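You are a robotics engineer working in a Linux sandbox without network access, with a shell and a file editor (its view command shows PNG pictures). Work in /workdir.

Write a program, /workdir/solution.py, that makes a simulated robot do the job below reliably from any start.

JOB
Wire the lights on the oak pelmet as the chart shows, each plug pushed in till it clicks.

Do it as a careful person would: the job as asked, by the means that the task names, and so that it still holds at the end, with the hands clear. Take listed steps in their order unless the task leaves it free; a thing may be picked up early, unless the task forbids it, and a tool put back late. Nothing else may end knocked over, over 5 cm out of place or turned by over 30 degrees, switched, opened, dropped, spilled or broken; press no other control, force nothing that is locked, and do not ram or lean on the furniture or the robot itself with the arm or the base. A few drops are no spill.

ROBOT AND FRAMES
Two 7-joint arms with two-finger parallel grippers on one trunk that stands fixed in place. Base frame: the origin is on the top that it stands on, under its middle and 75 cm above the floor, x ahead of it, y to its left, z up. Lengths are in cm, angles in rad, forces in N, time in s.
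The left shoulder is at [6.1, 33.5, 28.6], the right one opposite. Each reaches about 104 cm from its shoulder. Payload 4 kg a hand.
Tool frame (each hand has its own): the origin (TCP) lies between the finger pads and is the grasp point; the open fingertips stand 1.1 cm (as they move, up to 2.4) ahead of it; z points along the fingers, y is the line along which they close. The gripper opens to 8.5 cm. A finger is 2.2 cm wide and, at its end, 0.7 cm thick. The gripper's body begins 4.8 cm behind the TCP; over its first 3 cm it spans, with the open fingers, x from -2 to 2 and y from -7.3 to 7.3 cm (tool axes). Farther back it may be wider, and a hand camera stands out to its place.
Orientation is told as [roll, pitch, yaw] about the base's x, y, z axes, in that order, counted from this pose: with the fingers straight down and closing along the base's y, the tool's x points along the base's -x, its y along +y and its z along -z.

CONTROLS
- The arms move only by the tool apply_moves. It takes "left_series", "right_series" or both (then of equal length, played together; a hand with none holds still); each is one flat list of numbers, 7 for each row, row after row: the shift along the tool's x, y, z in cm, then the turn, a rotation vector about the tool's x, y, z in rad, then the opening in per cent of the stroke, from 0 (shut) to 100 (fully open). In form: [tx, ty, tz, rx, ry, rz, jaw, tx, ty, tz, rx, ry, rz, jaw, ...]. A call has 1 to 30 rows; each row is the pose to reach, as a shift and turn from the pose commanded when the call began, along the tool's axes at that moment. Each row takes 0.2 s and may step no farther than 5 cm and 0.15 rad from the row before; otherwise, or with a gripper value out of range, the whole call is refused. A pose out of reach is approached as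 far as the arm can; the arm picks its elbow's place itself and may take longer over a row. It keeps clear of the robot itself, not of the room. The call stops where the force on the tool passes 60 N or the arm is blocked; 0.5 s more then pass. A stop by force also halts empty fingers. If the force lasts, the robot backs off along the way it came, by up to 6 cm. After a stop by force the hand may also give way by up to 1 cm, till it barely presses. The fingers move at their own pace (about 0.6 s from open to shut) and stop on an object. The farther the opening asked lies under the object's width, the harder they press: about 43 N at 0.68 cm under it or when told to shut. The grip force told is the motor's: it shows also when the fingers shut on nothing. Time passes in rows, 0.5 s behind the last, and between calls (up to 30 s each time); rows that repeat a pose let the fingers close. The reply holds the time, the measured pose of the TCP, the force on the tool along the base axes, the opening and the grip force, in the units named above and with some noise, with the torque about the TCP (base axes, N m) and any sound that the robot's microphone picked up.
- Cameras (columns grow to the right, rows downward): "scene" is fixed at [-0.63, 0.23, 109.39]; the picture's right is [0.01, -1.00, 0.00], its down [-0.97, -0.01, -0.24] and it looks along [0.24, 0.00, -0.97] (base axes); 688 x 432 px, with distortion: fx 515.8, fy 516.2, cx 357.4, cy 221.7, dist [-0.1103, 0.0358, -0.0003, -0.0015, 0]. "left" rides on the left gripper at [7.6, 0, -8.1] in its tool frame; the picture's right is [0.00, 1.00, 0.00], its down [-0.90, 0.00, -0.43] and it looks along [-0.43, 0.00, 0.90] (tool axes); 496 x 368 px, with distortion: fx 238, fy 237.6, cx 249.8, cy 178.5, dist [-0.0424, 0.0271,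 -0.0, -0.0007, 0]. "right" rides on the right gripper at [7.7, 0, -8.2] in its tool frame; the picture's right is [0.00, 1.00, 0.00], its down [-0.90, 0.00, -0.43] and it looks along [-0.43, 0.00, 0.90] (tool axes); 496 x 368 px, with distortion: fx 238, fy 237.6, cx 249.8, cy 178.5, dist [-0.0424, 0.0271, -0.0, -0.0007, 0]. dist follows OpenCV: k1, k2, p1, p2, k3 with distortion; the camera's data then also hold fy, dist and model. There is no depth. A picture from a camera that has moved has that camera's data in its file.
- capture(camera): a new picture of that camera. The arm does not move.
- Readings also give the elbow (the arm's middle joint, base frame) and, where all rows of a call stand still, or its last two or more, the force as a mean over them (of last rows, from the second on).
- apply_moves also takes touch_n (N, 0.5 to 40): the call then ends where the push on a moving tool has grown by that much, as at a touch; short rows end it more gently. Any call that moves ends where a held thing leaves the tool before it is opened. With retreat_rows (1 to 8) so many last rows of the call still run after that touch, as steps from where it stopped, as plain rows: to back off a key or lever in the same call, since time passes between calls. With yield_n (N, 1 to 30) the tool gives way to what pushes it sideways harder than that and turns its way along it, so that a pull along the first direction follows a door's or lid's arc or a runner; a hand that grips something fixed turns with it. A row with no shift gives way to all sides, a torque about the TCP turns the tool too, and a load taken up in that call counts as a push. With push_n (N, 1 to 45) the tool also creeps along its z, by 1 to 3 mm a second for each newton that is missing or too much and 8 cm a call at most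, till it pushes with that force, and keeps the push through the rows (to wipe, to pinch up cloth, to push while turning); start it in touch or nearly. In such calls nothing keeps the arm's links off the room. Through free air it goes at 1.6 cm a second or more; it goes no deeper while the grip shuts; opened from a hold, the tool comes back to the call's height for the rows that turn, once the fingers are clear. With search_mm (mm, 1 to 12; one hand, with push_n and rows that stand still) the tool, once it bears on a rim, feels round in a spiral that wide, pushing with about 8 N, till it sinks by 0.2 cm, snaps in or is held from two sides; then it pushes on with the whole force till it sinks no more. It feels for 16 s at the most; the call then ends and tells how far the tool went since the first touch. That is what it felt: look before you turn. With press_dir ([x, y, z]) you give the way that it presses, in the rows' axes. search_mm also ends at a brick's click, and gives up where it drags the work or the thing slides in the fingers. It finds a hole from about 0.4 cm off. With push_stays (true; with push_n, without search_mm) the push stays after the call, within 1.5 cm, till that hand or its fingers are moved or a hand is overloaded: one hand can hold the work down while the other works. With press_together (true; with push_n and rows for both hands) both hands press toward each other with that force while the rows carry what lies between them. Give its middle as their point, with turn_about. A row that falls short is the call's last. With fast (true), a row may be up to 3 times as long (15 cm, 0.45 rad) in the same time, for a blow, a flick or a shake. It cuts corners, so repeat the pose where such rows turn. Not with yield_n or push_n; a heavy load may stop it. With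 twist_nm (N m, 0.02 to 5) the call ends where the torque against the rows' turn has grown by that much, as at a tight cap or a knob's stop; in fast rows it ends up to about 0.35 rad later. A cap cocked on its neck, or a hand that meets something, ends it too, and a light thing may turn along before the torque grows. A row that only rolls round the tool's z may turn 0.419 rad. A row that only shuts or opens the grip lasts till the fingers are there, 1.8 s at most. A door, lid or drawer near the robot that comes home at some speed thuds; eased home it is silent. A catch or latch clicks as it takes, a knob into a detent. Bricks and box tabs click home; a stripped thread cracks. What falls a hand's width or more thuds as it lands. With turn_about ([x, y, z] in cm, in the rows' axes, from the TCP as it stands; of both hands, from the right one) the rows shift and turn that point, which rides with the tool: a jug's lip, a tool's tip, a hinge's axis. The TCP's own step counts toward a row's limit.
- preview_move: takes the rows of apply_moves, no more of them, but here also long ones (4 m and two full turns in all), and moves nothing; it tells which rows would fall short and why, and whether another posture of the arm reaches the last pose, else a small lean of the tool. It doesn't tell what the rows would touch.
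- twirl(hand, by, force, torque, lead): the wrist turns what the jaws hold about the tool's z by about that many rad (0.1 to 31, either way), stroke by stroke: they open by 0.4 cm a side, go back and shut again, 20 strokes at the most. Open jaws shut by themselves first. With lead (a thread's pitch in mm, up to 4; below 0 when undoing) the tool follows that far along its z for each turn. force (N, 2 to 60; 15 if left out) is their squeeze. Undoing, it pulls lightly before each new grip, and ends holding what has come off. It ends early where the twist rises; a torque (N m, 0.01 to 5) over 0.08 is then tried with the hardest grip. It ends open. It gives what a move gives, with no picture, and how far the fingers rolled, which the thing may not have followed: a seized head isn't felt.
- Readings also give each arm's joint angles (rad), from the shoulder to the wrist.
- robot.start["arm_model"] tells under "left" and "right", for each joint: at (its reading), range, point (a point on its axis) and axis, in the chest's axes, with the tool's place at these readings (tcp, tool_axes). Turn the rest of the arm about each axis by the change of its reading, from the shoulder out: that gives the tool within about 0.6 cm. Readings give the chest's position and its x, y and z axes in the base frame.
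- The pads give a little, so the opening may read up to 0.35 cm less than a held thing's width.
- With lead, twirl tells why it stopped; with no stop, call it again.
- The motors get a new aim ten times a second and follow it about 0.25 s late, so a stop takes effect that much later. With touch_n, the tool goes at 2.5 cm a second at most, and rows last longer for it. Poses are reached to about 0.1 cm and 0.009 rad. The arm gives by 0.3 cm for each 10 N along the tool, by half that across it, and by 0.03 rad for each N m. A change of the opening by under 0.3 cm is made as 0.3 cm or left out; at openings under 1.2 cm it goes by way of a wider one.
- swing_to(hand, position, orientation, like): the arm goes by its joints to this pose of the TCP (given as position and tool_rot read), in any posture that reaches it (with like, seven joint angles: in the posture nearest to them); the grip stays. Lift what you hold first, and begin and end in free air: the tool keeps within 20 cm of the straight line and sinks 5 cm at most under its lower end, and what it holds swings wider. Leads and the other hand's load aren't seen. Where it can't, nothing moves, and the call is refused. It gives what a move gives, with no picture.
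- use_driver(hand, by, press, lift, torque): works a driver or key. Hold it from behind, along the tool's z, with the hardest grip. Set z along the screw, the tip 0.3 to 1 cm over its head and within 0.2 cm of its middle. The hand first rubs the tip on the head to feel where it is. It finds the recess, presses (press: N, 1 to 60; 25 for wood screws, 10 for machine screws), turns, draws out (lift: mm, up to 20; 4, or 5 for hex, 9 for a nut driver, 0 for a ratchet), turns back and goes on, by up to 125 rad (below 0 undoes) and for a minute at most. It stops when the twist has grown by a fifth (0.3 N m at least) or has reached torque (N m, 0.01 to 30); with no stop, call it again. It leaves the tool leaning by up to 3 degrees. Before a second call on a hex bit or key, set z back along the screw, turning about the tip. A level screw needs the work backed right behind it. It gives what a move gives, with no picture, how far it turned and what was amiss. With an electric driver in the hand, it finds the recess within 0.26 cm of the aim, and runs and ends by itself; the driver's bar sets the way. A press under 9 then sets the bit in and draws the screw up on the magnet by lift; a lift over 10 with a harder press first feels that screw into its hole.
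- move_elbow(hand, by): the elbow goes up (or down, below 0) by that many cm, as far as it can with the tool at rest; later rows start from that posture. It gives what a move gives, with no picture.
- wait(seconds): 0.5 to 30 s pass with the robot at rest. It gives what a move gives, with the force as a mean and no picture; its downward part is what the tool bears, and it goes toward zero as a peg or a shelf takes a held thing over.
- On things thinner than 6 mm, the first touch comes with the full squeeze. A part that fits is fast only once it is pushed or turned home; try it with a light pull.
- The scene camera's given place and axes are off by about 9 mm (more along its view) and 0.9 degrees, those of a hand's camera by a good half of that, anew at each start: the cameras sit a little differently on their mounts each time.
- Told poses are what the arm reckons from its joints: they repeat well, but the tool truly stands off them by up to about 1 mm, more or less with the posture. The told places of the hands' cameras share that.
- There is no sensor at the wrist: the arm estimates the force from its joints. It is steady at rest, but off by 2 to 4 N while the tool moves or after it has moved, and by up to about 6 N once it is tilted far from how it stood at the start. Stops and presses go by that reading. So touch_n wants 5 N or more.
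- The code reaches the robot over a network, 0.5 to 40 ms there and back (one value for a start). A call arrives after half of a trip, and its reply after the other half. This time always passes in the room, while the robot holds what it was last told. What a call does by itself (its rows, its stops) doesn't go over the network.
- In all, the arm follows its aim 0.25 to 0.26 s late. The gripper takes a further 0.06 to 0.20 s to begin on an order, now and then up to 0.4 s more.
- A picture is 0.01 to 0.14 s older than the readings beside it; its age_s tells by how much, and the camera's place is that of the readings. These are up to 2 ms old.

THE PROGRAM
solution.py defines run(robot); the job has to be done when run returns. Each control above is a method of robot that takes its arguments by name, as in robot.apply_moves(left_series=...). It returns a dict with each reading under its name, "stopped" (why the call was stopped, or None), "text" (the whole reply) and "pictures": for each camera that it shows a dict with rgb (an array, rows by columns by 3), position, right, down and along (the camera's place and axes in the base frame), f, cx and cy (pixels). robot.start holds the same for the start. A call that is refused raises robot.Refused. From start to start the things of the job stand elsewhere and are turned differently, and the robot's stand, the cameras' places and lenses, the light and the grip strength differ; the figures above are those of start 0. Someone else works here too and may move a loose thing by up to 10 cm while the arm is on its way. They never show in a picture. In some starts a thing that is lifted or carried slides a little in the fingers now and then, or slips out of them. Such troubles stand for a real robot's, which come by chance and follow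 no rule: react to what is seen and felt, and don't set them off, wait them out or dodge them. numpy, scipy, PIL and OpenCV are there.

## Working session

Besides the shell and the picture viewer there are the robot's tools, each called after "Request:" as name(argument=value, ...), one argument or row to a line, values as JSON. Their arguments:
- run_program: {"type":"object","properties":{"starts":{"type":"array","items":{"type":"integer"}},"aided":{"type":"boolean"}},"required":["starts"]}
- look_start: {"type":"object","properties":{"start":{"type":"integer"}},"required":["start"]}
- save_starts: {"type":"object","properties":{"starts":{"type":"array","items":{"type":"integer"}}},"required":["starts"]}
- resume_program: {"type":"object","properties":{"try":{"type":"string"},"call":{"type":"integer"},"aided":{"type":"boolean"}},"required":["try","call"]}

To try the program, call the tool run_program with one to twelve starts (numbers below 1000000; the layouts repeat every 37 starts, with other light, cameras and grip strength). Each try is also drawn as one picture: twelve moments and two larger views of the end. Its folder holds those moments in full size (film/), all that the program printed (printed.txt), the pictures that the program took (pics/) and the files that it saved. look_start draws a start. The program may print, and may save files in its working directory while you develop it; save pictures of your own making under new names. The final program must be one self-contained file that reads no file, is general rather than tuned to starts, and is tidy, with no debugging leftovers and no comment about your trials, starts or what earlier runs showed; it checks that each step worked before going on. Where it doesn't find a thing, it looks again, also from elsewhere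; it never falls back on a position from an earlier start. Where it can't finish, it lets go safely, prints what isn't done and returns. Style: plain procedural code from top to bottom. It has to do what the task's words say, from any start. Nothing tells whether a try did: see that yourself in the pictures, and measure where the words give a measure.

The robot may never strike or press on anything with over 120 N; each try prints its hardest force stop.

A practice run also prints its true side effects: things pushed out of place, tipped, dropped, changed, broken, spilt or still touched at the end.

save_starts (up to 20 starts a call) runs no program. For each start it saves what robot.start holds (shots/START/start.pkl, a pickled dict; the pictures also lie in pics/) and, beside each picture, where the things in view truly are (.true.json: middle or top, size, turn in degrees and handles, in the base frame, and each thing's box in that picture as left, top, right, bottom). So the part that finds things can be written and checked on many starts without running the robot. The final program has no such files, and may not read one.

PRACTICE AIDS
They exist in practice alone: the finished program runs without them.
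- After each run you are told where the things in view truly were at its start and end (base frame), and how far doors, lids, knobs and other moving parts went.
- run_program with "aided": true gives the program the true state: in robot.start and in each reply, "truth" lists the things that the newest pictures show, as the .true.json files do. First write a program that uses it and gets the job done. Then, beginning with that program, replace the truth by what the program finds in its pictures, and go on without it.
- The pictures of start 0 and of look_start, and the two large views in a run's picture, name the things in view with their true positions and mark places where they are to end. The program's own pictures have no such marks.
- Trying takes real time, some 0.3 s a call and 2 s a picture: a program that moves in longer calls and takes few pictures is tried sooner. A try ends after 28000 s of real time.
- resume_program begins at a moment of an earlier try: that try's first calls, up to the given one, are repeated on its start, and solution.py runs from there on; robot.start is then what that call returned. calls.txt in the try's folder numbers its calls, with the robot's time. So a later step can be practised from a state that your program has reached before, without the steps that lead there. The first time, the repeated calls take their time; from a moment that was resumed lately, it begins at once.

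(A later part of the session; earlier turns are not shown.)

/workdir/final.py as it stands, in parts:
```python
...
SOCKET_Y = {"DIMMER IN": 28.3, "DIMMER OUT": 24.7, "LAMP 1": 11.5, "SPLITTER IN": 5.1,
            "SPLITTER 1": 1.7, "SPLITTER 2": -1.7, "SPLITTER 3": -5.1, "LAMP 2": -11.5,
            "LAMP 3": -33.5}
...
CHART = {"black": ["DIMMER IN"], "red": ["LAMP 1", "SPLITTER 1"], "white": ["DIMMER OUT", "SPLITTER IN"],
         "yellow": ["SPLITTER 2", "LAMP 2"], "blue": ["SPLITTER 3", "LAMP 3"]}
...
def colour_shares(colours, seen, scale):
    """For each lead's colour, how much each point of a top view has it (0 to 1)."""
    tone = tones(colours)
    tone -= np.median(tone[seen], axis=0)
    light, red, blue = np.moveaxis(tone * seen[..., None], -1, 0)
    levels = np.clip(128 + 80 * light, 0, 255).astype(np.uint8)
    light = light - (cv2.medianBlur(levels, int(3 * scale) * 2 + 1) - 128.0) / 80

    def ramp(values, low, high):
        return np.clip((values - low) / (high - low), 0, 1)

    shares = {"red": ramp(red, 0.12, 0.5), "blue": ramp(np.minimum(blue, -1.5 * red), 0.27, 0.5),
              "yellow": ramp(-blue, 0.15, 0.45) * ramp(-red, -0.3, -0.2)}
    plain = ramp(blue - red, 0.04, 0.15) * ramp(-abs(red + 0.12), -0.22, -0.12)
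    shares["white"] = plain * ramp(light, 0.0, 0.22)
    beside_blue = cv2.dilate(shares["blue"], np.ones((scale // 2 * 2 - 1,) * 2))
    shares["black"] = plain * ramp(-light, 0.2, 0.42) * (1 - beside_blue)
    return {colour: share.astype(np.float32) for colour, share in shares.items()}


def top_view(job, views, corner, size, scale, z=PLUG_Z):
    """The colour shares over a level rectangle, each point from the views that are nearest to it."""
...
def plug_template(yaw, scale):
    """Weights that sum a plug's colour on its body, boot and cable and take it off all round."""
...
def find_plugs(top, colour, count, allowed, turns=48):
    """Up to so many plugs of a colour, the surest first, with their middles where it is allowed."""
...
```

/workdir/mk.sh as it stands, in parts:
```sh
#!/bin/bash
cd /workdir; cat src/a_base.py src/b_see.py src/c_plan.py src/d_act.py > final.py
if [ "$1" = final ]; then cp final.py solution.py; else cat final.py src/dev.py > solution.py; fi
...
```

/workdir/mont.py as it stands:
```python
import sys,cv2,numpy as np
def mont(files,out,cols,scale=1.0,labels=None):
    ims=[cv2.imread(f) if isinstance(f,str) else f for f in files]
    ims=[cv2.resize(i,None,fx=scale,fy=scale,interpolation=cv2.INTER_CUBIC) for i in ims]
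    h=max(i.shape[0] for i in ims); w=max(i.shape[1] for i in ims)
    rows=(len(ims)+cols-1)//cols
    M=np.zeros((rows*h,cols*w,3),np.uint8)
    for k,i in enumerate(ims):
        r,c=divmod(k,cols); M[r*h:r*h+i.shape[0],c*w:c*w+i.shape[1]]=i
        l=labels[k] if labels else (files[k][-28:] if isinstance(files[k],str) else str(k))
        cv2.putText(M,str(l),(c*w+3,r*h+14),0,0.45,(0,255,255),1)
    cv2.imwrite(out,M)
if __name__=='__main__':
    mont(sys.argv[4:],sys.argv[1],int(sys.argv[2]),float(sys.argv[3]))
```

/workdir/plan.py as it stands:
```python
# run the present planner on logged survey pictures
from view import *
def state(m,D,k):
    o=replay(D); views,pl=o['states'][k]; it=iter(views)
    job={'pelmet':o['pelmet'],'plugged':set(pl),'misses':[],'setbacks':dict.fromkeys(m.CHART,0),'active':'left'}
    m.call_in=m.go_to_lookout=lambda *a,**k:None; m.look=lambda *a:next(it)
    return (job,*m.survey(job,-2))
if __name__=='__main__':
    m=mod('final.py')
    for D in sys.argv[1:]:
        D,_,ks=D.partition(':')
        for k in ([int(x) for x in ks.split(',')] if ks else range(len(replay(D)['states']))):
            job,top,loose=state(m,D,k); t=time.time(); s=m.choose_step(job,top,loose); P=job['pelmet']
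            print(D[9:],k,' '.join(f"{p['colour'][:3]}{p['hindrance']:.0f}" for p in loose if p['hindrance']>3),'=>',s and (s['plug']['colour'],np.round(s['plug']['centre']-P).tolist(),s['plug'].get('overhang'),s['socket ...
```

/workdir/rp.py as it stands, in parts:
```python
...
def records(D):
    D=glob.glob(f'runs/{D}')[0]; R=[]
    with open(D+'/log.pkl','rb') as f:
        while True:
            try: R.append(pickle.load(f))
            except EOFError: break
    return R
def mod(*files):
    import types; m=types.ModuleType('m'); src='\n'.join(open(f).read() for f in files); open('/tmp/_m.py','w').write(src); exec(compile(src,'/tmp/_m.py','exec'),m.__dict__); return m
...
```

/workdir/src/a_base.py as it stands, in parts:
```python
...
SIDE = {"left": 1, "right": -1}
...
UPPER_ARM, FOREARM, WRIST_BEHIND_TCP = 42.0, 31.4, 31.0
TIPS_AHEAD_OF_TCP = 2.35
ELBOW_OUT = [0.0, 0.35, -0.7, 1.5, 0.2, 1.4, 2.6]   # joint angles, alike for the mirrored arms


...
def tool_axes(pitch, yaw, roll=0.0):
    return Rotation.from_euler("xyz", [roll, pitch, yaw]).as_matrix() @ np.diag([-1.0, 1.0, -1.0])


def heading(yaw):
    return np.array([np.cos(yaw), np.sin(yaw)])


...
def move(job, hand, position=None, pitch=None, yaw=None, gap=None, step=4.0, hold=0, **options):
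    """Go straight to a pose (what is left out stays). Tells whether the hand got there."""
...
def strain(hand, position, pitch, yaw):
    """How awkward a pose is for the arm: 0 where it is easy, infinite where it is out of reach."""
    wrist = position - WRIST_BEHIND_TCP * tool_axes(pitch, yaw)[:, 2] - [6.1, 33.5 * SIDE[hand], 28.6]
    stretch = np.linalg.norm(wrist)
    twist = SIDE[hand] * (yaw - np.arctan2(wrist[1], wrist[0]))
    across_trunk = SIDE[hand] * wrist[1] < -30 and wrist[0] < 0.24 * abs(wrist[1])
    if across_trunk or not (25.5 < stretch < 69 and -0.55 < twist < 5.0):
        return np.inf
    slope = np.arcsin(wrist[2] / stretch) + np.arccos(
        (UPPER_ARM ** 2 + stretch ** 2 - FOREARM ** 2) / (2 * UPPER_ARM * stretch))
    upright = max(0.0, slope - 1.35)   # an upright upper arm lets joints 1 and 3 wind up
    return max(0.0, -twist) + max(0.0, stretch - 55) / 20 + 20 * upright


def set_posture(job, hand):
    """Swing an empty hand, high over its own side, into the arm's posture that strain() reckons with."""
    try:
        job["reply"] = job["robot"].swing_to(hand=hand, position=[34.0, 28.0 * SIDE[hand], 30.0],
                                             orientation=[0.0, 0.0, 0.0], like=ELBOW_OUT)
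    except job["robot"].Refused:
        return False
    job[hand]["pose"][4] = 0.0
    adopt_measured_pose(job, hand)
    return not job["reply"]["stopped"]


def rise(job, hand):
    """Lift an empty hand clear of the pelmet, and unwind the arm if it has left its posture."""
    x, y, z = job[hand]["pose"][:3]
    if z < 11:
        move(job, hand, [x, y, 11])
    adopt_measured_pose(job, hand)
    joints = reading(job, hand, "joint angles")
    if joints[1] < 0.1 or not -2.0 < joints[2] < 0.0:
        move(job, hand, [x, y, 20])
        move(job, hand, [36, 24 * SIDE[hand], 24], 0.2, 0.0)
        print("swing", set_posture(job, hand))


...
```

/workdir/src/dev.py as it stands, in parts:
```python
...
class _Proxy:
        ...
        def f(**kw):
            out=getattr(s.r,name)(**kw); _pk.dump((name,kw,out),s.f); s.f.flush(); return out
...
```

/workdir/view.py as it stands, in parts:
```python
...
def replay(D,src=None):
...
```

View /workdir/v/a.png

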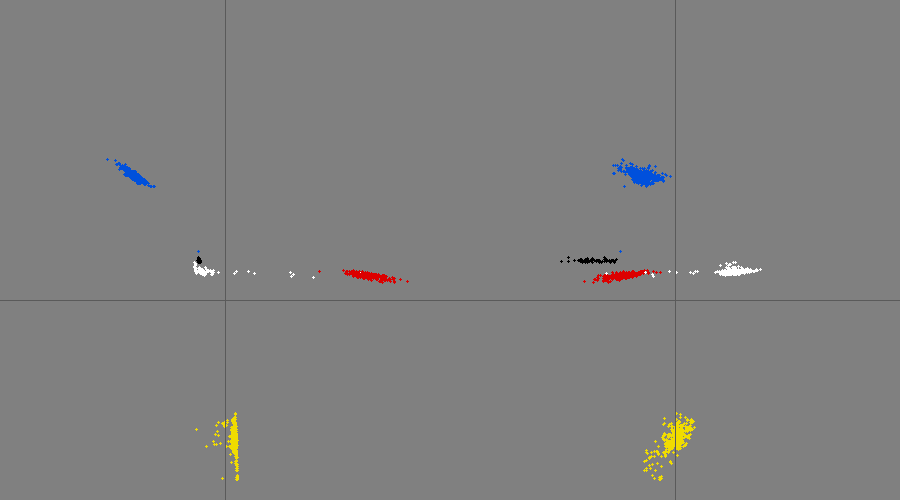

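```bash
cd /workdir && cp final.py /tmp/old.py && python3 - <<'E'
def sub(f,a,b):
    s=open(f).read(); assert s.count(a)==1,(f,a,s.count(a)); open(f,'w').write(s.replace(a,b))
A,B,C,D='src/a_base.py','src/b_see.py','src/c_plan.py','src/d_act.py'
sub(B,'''    light = light - (cv2.medianBlur(levels, int(3 * scale) * 2 + 1) - 128.0) / 80
''','''    contrast = light - (cv2.medianBlur(levels, int(3 * scale) * 2 + 1) - 128.0) / 80
''')
sub(B,'plain * ramp(light, 0.0, 0.22)','plain * ramp(contrast, 0.0, 0.22)')
sub(B,'''    shares["black"] = plain * ramp(-light, 0.2, 0.42) * (1 - beside_blue)
''','''    dark = np.maximum(ramp(-contrast, 0.2, 0.42), ramp(-light, 0.2, 0.35) * ramp(blue - red, 0.2, 0.28))
    shares["black"] = plain * dark * (1 - beside_blue)
''')
sub(A,'''    slope = np.arcsin(wrist[2] / stretch) + np.arccos(
        (UPPER_ARM ** 2 + stretch ** 2 - FOREARM ** 2) / (2 * UPPER_ARM * stretch))
    upright = max(0.0, slope - 1.35)   # an upright upper arm lets joints 1 and 3 wind up
''','''    slope = np.arcsin(wrist[2] / stretch) + np.arccos(
        (UPPER_ARM ** 2 + stretch ** 2 - FOREARM ** 2) / (2 * UPPER_ARM * stretch))
    elbow = UPPER_ARM * np.array([*(np.cos(slope) * heading(bearing)), np.sin(slope)])
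    if (wrist - elbow) @ along < FOREARM * np.cos(MAX_WRIST_BEND):
        return np.inf
    upright = max(0.0, slope - 1.35)   # an upright upper arm lets joints 1 and 3 wind up
''')
sub(A,'''    wrist = position - WRIST_BEHIND_TCP * tool_axes(pitch, yaw)[:, 2] - [6.1, 33.5 * SIDE[hand], 28.6]
    stretch = np.linalg.norm(wrist)
    twist = SIDE[hand] * (yaw - np.arctan2(wrist[1], wrist[0]))
''','''    along = tool_axes(pitch, yaw)[:, 2]
    wrist = position - WRIST_BEHIND_TCP * along - [6.1, 33.5 * SIDE[hand], 28.6]
    stretch, bearing = np.linalg.norm(wrist), np.arctan2(wrist[1], wrist[0])
    twist = SIDE[hand] * (yaw - bearing)
''')
sub(A,'TIPS_AHEAD_OF_TCP = 2.35\n','TIPS_AHEAD_OF_TCP = 2.35\nMAX_WRIST_BEND = 1.95\n')
sub(A,'''position=[34.0, 28.0 * SIDE[hand], 30.0],
                                             orientation=[0.0, 0.0, 0.0]''','''position=[38.0, 24.0 * SIDE[hand], 24.0],
                                             orientation=[0.0, 0.2, 0.0]''')
sub(A,'move(job, hand, [36, 24 * SIDE[hand], 24], 0.2, 0.0)','move(job, hand, [38, 24 * SIDE[hand], 24], 0.2, 0.0)')
sub(A,'ELBOW_OUT = [0.0, 0.35, -0.7, 1.5, 0.2, 1.4, 2.6]','ELBOW_OUT = [-0.4, 0.45, -0.7, 1.7, 0.2, 1.3, 2.7]')
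E
./mk.sh; cat > t7.py <<'E'
from view import *
M=[mod('/tmp/old.py'),mod('final.py')]
for D in sys.argv[1:]:
    o=replay(D); P=o['pelmet']; job={'pelmet':P}; out=[]
    for m in M:
        sc=[];fp=[]
        for i,v in o['views'].items():
            if i>45 and v['hand']=='left' and abs(v['tcp'][1]-P[1]-28.3)<0.6 and 11.5<v['tcp'][2]<15.5 and abs(v['tcp'][0]-P[0]+2)<0.3:
                place=P+[0,28.3]; top=m.top_view(job,[v],place-[12,7],(12,14),14,m.SOCKET_Z+m.PLUG_Z)
                near=np.all(abs(top['points']-place+[1.9,0])<[1.2,.5],axis=-1)
                sc.append(cv2.filter2D(top['shares']['black'],-1,m.plug_template(0,14),borderType=cv2.BORDER_CONSTANT)[near].max())
        for views,pl in o['states'][:6:5]:
            top=m.top_view(job,views,P+[-32,-43],(32,88),8); x,y=np.moveaxis(top['points']-P,-1,0)
            fp.append(top['shares']['black'][(y<22)&(y>-38)&(x>-24)].sum()/64)
        out.append(f'{min(sc):.2f} fp{np.round(fp,1).tolist()}')
    print(D,*out,sep=' | ')
E
python3 t7.py $(ls runs | grep '^01[23]')
python3 - <<'E'
# wrist bend of the model against joint 6 in the logs
from rp import *
m=mod('final.py'); E=[]
for D in glob.glob('runs/013*'):
    for n,kw,o in records(D[5:]):
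        if n=='apply_moves':
            h='left' if 'left_series' in kw else 'right'; p=np.array(o[h+'_position']); r=o[h+'_tool_rot']; q=o[h+'_joint angles']
            if q[5]>1.75:
                al=m.tool_axes(r[1],r[2])[:,2]; w=p-31*al-[6.1,33.5*m.SIDE[h],28.6]; d=np.linalg.norm(w); s=np.arcsin(w[2]/d)+np.arccos((42**2+d*d-31.4**2)/(84*d))
                e=42*np.array([*(np.cos(s)*m.heading(np.arctan2(w[1],w[0]))),np.sin(s)]); E.append((q[5],np.arccos((w-e)@al/31.4)))
E=np.array(E); print(len(E),np.percentile(E[:,0]-E[:,1],[0,10,50,90,100]).round(2))
E
```

```text
012_start11 | 0.83 fp[1.100000023841858, 0.800000011920929] | 0.94 fp[1.100000023841858, 0.800000011920929]
012_start19 | 0.92 fp[2.5999999046325684, 1.2000000476837158] | 0.93 fp[2.799999952316284, 1.399999976158142]
012_start22 | 0.78 fp[2.4000000953674316, 1.0] | 0.91 fp[2.700000047683716, 1.100000023841858]
012_start23 | 0.77 fp[3.200000047683716, 1.399999976158142] | 0.92 fp[3.700000047683716, 1.5]
012_start35 | 0.88 fp[3.5, 3.5] | 0.93 fp[3.799999952316284, 4.900000095367432]
012_start6 | 0.88 fp[1.0, 0.4000000059604645] | 0.91 fp[1.0, 0.4000000059604645]
013_start11 | 0.65 fp[1.100000023841858, 0.5] | 0.94 fp[1.100000023841858, 0.5]
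013_start13 | 0.59 fp[1.5, 0.699999988079071] | 0.91 fp[1.600000023841858, 0.699999988079071]
013_start14 | 0.51 fp[1.7000000476837158, 0.699999988079071] | 0.94 fp[1.7000000476837158, 0.699999988079071]
013_start19 | 0.84 fp[2.299999952316284, 0.8999999761581421] | 0.94 fp[2.5, 1.0]
013_start4 | 0.75 fp[1.7999999523162842, 1.399999976158142] | 0.93 fp[1.899999976158142, 1.5]
013_start5 | 0.71 fp[5.5, 5.099999904632568] | 0.91 fp[5.800000190734863, 5.599999904632568]
013_start7 | 0.41 fp[3.9000000953674316, 2.9000000953674316] | 0.92 fp[4.099999904632568, 3.200000047683716]
013_start9 | 0.83 fp[5.0, 3.9000000953674316] | 0.92 fp[5.400000095367432, 4.300000190734863]
57 [nan nan nan nan nan]<stdin>:9: RuntimeWarning: invalid value encountered in arccos
```

```bash
cd /workdir && cat > t8.py <<'E'
from view import *
m=mod('final.py'); S={}
for D in sys.argv[1:]:
    o=replay(D); P=o['pelmet']; job={'pelmet':P}
    for i,v in o['views'].items():
        for s,y in m.SOCKET_Y.items():
            if i>45 and abs(v['tcp'][1]-P[1]-y)<0.6 and 11.5<v['tcp'][2]<15.5 and abs(v['tcp'][0]-P[0]+2)<0.3 and abs(v['tool'][0,2]+.479)<.02:
                c=next(c for c in m.CHART if s in m.CHART[c]); place=P+[0,y]
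                tr=[t['centre'] for t in v['truth'] if t['name']==c+' plug' and abs(t['centre'][1]-place[1])<1 and t['centre'][2]>2.8]
                top=m.top_view(job,[v],place-[12,7],(12,14),14,m.SOCKET_Z+m.PLUG_Z)
                near=np.all(abs(top['points']-place+[1.9,0])<[1.2,.5],axis=-1); f=m.find_plugs(top,c,1,near)
                if tr: S.setdefault(s,[]).append((f[0]['score'],place[0]+m.SEATED_X-f[0]['centre'][0]) if f else (0,9))
                else: print(D,i,s,'no truth',f and f[0]['score'])
for s,a in S.items(): a=np.array(a); print(s,len(a),'score',np.percentile(a[:,0],[0,10,50]).round(2),'short',np.percentile(a[:,1],[0,10,50,90,100]).round(2))
E
python3 t8.py $(ls runs | grep '^01[23]')
python3 - <<'E' 2>/dev/null
from rp import *
m=mod('final.py'); E=[]
for D in glob.glob('runs/013*'):
    for n,kw,o in records(D[5:]):
        if n=='apply_moves':
            h='left' if 'left_series' in kw else 'right'; p=np.array(o[h+'_position']); r=o[h+'_tool_rot']; q=o[h+'_joint angles']
            if q[5]>1.75:
                al=m.tool_axes(r[1],r[2])[:,2]; w=p-31*al-[6.1,33.5*m.SIDE[h],28.6]; d=np.linalg.norm(w); s=np.arcsin(w[2]/d)+np.arccos((42**2+d*d-31.4**2)/(84*d))
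                e=42*np.array([*(np.cos(s)*m.heading(np.arctan2(w[1],w[0]))),np.sin(s)]); E.append((q[5],np.arccos((w-e)@al/31.4)))
E=np.array(E); print(len(E),np.nanpercentile(E[:,0]-E[:,1],[0,10,50,90,100]).round(2))
E
python3 plan.py 013_start4:3,7,9 013_start9:3 013_start11:3,7 013_start13:3 013_start7:3,7 013_start19:3,7 013_start14:3 013_start5:4| sed 's/np.float64//g'
```

```text
DIMMER IN 29 score [0.91 0.91 0.93] short [0.08 0.08 0.08 0.15 0.15]
SPLITTER 1 26 score [0.96 0.97 0.98] short [0.08 0.08 0.08 0.15 0.15]
LAMP 1 27 score [0.87 0.96 0.97] short [0.08 0.15 0.15 0.22 0.22]
SPLITTER 2 27 score [0.92 0.96 0.97] short [0.08 0.08 0.15 0.15 0.22]
LAMP 3 24 score [0.85 0.86 0.9 ] short [0.08 0.08 0.15 0.15 0.29]
LAMP 2 27 score [0.93 0.96 0.97] short [0.08 0.08 0.15 0.29 0.29]
SPLITTER 3 26 score [0.89 0.91 0.93] short [0.08 0.08 0.08 0.22 0.22]
DIMMER OUT 26 score [0.92 0.93 0.96] short [0.15 0.15 0.22 0.26 0.36]
SPLITTER IN 25 score [0.95 0.96 0.98] short [0.08 0.08 0.15 0.22 0.29]
57 [-0.21 -0.16 -0.03  0.1   0.28]
4 3 whi3 => ('white', [-16.0, -12.0], None, 'SPLITTER IN', 'l', (0.38), 5, 0.0, (11.4), [-14.0, 28.0]) 1.1s
4 7  => ('yellow', [-4.0, -24.0], None, 'SPLITTER 2', 'r', (0.0), 1, 0.0, (1.0), [-6.0, -2.0]) 0.7s
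4 9 blu3 => ('blue', [-15.0, -22.0], None, 'LAMP 3', 'l', (0.0), 5, 0.0, (6.0), [-14.0, -6.0]) 1.1s
9 3 whi3 => ('white', [-12.0, 1.0], None, 'DIMMER OUT', 'l', (0.15), 5, 0.0, (11.7), [-10.0, 2.0]) 1.1s
11 3 whi30 => ('white', [-16.0, -2.0], None, 'SPLITTER IN', 'l', (0.08), 5, 0.25, (19.8), [-14.0, 28.0]) 0.7s
11 7 blu30 => ('blue', [-10.0, -31.0], None, None, 'r', (0.38), 1, 0.0, 0, [-13.0, -31.0]) 0.5s
13 3  => ('white', [-17.0, 0.0], None, 'DIMMER OUT', 'r', (0.22), 5, 0.0, (7.6), [-14.0, 2.0]) 1.2s
7 3 whi3 => ('white', [-9.0, -2.0], None, 'DIMMER OUT', 'r', (0.22), 5, 0.0, (10.3), [-14.0, 2.0]) 1.0s
7 7 blu31 => ('blue', [-10.0, -29.0], None, None, 'l', (0.0), 1, 0.0, 0, [-10.0, -26.0]) 0.5s
19 3  => ('white', [-6.0, -3.0], None, 'SPLITTER IN', 'l', (0.15), 5, 0.0, (9.0), [-14.0, 28.0]) 0.6s
19 7 blu3 => ('blue', [-11.0, -23.0], None, 'LAMP 3', 'r', (0.15), 5, 0.0, (11.9), [-14.0, -6.0]) 1.1s
14 3 whi31 => ('white', [-9.0, -15.0], None, 'SPLITTER IN', 'l', (0.08), 5, 0.25, (21.1), [-14.0, 28.0]) 0.6s
5 4 blu3 => ('red', [-15.0, 15.0], None, 'SPLITTER 1', 'l', (0.15), 5, 0.5, (9.7), [-14.0, 15.0]) 0.8s
```

```bash
cd /workdir && python3 view.py c 013_start4 328 372 yel | cut -c1-150 | sed -n '1,8p;24,44p'; python3 view.py p 013_start4 345 424 60,40,380,300 0.8 5
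```

```text
328 l [24.41, -15.77, 6.63] [-0.0, 0.0, -0.42] F [-1, -3, 0] 2.46
329 l [24.36, -15.85, 2.59] [-0.0, 0.0, -0.42] F [-2, -1, 0] 2.46
330 l [24.4, -15.86, 2.6] [-0.0, 0.0, -0.42] F [-2, -2, 0] 1.4
331 l [24.39, -15.83, 8.08] [-0.0, 0.0, -0.42] F [-2, 0, -1] 1.4
332 l [33.27, -0.63, 46.63] [0.0, -0.01, -0.0] F [-1, -2, 0] 1.4
333 l [25.06, -0.1, 46.62] [-0.0, -0.0, -0.8] F [-1, -1, 0] 1.4
334 l [25.68, -1.95, 41.58] [-0.0, -0.0, -0.8] F [-2, -1, 1] 1.4
335 l [31.27, -19.82, 24.15] [-0.0, -0.0, -0.8] F [-1, -2, 1] 1.4
351 cap left [('yel', [38.1, 4.3, 3.1], 0.0, 90), ('yel', [38.1, -5.5, 3.1], 0.0, 89)]
352 l [37.6, 5.99, 19.53] [0.0, 0.5, 0.0] F [-1, -2, -1] 8.5
353 cap left [('yel', [38.1, 4.3, 3.1], 0.0, 90), ('yel', [38.1, -5.5, 3.1], 0.0, 89)]
354 l [37.49, 32.03, 19.54] [0.0, 0.5, 0.0] F [-2, -3, 0] 8.5
355 cap left [('yel', [38.1, 4.3, 3.1], 0.0, 90), ('yel', [38.1, -5.5, 3.1], 0.0, 89)]
356 r [37.53, -20.13, 19.48] [-0.0, 0.5, -0.01] F [0, -2, -1] 8.5
357 cap right [('yel', [38.1, 4.3, 3.1], 0.0, 90), ('yel', [38.1, -5.5, 3.1], 0.0, 89)]
358 r [29.93, -58.0, 19.96] [0.0, 0.1, -0.8] F [2, -1, -2] 8.5
359 l [25.4, 6.14, 13.61] [0.0, -0.0, 1.31] F [-3, -4, 2] 8.5
360 l [21.06, 7.32, 9.12] [0.0, 0.0, 1.31] F [-2, -3, 1] 8.5
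361 cap left [('yel', [38.1, 4.3, 3.1], 0.0, 90), ('yel', [38.1, -5.5, 3.1], 0.0, 89)]
362 l [29.78, 5.0, 9.04] [0.0, 0.0, 1.31] F [-4, -1, 0] 8.5
363 cap left [('yel', [38.1, 4.3, 3.1], 0.0, 90), ('yel', [38.1, -5.5, 3.1], 0.0, 89)]
364 l [24.4, -0.59, 6.51] [-0.02, -0.01, 1.32] F [17, 5, -3] 2.65
365 l [24.53, -0.69, 4.92] [-0.03, -0.02, 1.32] F [8, 2, 0] 2.54 stopped in row 6 (left hand): the force on the tool changed by as much as was asked; 
366 l [24.71, -0.73, 8.75] [0.0, -0.02, 1.32] F [9, 0, -4] 2.54
367 l [25.1, -0.6, 10.57] [-0.0, -0.02, 1.33] F [16, 1, -10] 2.61
368 l [25.2, -0.6, 10.97] [-0.0, -0.02, 1.33] F [18, 0, -12] 2.65
369 l [36.94, 5.71, 19.62] [-0.01, 0.52, -0.02] F [-3, -1, 0] 8.5
370 cap left [('yel', [38.0, 4.2, 3.1], 3.0, 89), ('yel', [38.0, -5.5, 3.2], -1.0, 88)]
371 l [37.45, 32.03, 19.51] [0.0, 0.5, 0.0] F [-3, -3, 1] 8.5
```

View /workdir/v/b.png

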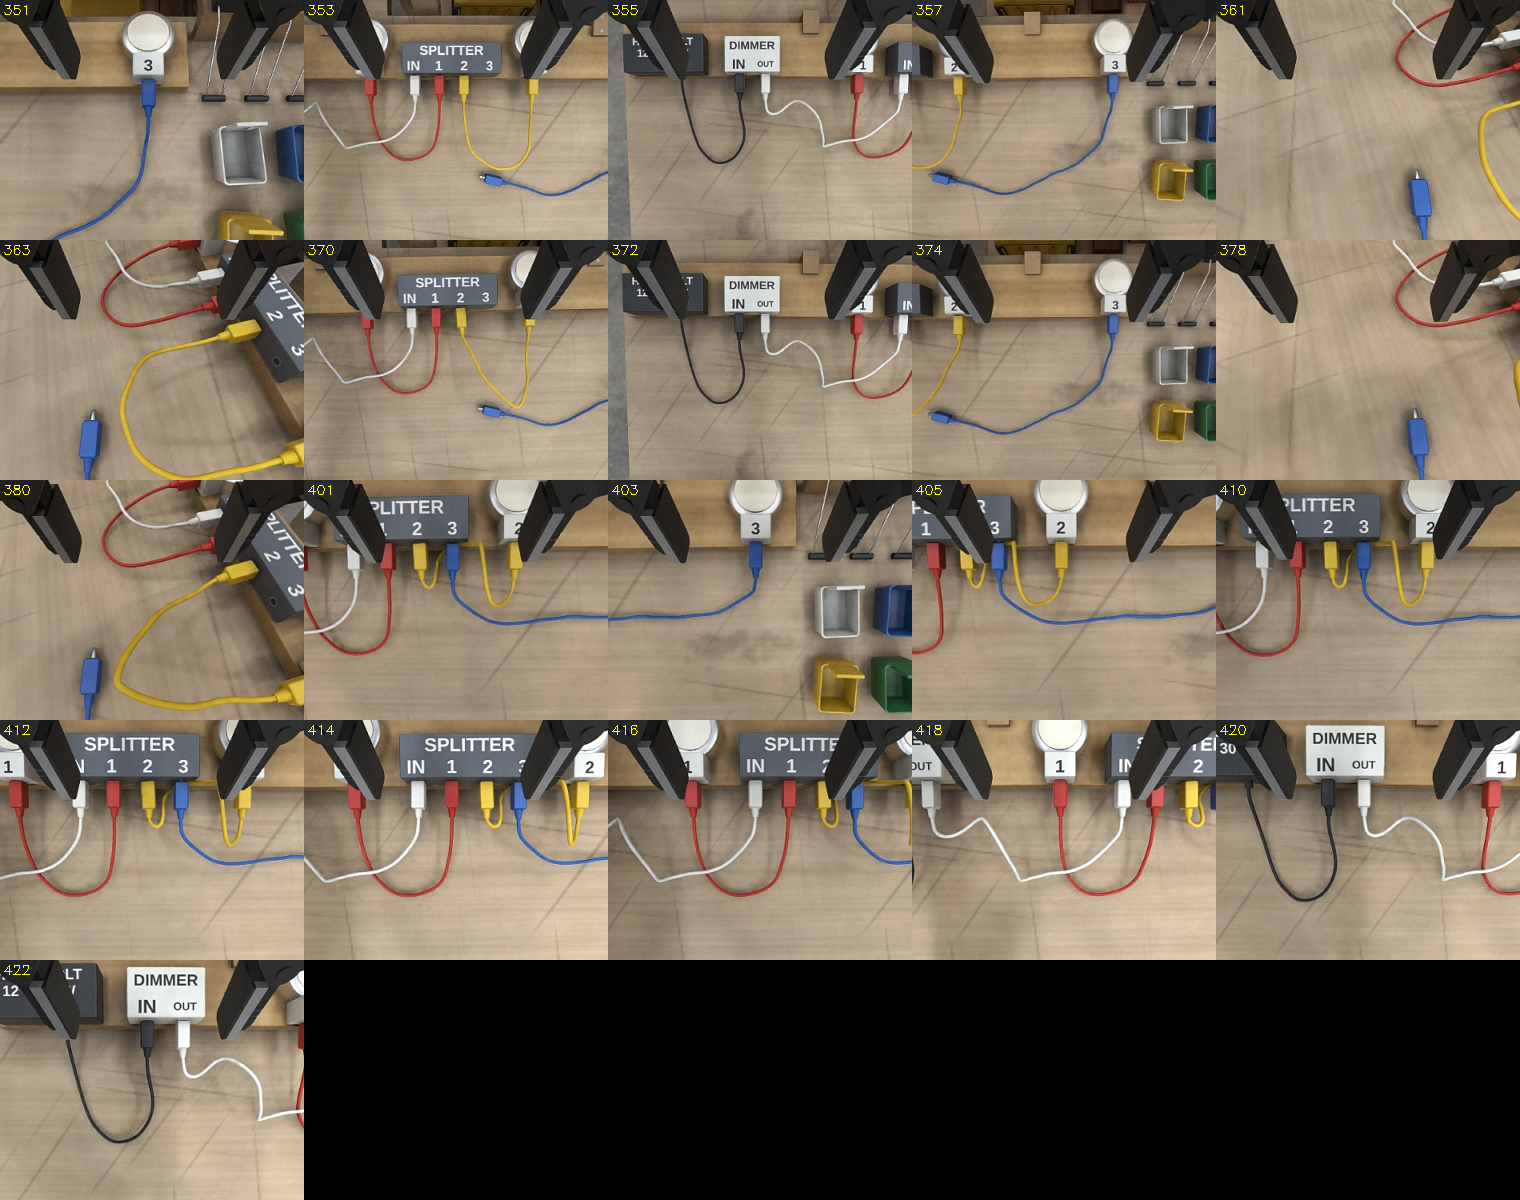

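```bash
cd /workdir && python3 - <<'E'
from rp import *
for D in ('013_start4','013_start7','013_start19'):
    R=records(D); k=0
    for i,(n,kw,o) in enumerate(R):
        if n=='apply_moves' and 'snap' in str(o.get('heard')):
            h='left' if 'left_series' in kw else 'right'; xe=R[i+1][2][h+'_position'][0]; k+=1
            if k%3==0: print(D[9:],i,[(round(R[j][2][h+'_position'][0]-xe,2),round(R[j][2][h+'_contact_force'][0])) for j in range(i-5,i+2)])
E
python3 view.py c 013_start7 56 80 | cut -c1-110
```

```text
4 129 [(-0.9, 0), (-0.78, -4), (-0.59, -9), (-0.49, -12), (-0.42, -16), (0.03, -16), (0.0, -2)]
4 277 [(-0.91, -2), (-0.76, -8), (-0.62, -12), (-0.53, -17), (-0.46, -21), (0.02, -20), (0.0, -2)]
4 395 [(-0.38, -6), (-0.23, -11), (-0.06, -15), (0.03, -19), (0.08, -24), (0.13, -28), (0.0, -2)]
7 140 [(-0.78, -4), (-0.67, -8), (-0.52, -12), (-0.45, -16), (-0.14, -16), (0.03, -19), (0.0, -2)]
7 242 [(-1.79, 0), (-0.95, -1), (-0.7, -5), (-0.54, -8), (-0.44, -13), (0.01, -12), (0.0, -3)]
7 338 [(-1.7, 1), (-0.91, -1), (-0.69, -4), (-0.55, -8), (-0.43, -12), (0.02, -13), (0.0, -4)]
19 133 [(-0.9, -2), (-0.75, -6), (-0.56, -10), (-0.44, -15), (-0.34, -20), (0.02, -21), (0.0, -3)]
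19 232 [(-1.75, -1), (-0.89, 0), (-0.72, -6), (-0.56, -10), (-0.43, -15), (0.02, -14), (0.0, -5)]
19 331 [(-1.64, 0), (-0.91, -2), (-0.67, -5), (-0.47, -9), (-0.19, -11), (0.01, -13), (0.0, -5)]
56 l [24.16, 27.23, 2.93] [0.0, 0.23, -0.02] F [2, -2, -2] 2.45
57 l [24.17, 27.24, 2.99] [0.01, 0.23, -0.02] F [1, -2, -2] 1.4
58 l [24.2, 27.27, 8.22] [0.0, 0.23, -0.02] F [1, -1, -2] 1.4
59 l [28.62, 29.43, 8.22] [0.01, 0.23, 0.0] F [-2, -1, -1] 1.4
60 l [30.7, 29.37, 5.2] [0.01, 0.23, 0.0] F [2, -1, -1] 1.4
61 l [30.96, 29.26, 5.18] [-0.0, 0.22, -0.0] F [3, -1, -1] 1.4
62 l [31.83, 29.28, 5.15] [-0.0, 0.22, -0.0] F [-1, -1, -1] 1.4
63 l [31.86, 29.32, 5.19] [-0.0, 0.23, -0.0] F [-7, -2, 1] 1.4
64 l [31.87, 29.3, 5.22] [-0.0, 0.24, -0.0] F [-12, -2, 2] 1.4
65 l [31.05, 29.32, 5.15] [-0.0, 0.22, -0.0] F [1, -2, 0] 1.4
66 l [31.04, 29.29, 4.81] [-0.0, 0.22, -0.0] F [-2, -2, 0] 1.4
67 l [31.8, 29.26, 4.75] [-0.0, 0.22, -0.0] F [-2, 0, 0] 1.4
68 l [31.82, 29.28, 4.75] [-0.0, 0.23, -0.0] F [-8, -1, 2] 1.4
69 l [31.85, 29.31, 4.75] [-0.0, 0.24, -0.01] F [-14, -3, 2] 1.4
70 l [31.05, 29.29, 4.74] [-0.0, 0.22, -0.0] F [0, -1, 0] 1.4
71 l [31.06, 29.3, 5.54] [-0.0, 0.22, -0.0] F [-1, -1, -1] 1.4
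72 l [31.81, 29.32, 5.5] [-0.0, 0.23, 0.0] F [-1, -1, -2] 1.4
73 l [32.08, 29.33, 5.48] [-0.0, 0.23, -0.0] F [-4, -1, -4] 1.4
74 l [32.25, 29.33, 5.5] [-0.0, 0.24, 0.0] F [-6, 0, -1] 1.4
75 l [32.52, 29.31, 5.5] [-0.0, 0.24, 0.0] F [-8, 0, -1] 1.4
76 l [32.8, 29.33, 5.5] [-0.0, 0.24, -0.0] F [-13, -2, -1] 1.4 heard: snap
77 l [32.78, 29.33, 5.49] [-0.0, 0.23, 0.0] F [-4, 1, -4] 1.4
78 l [32.79, 29.32, 5.49] [-0.0, 0.23, 0.0] F [-1, -1, -1] 2.27
79 l [32.9, 29.3, 10.56] [-0.0, 0.22, 0.0] F [-1, 0, -1] 2.27
```

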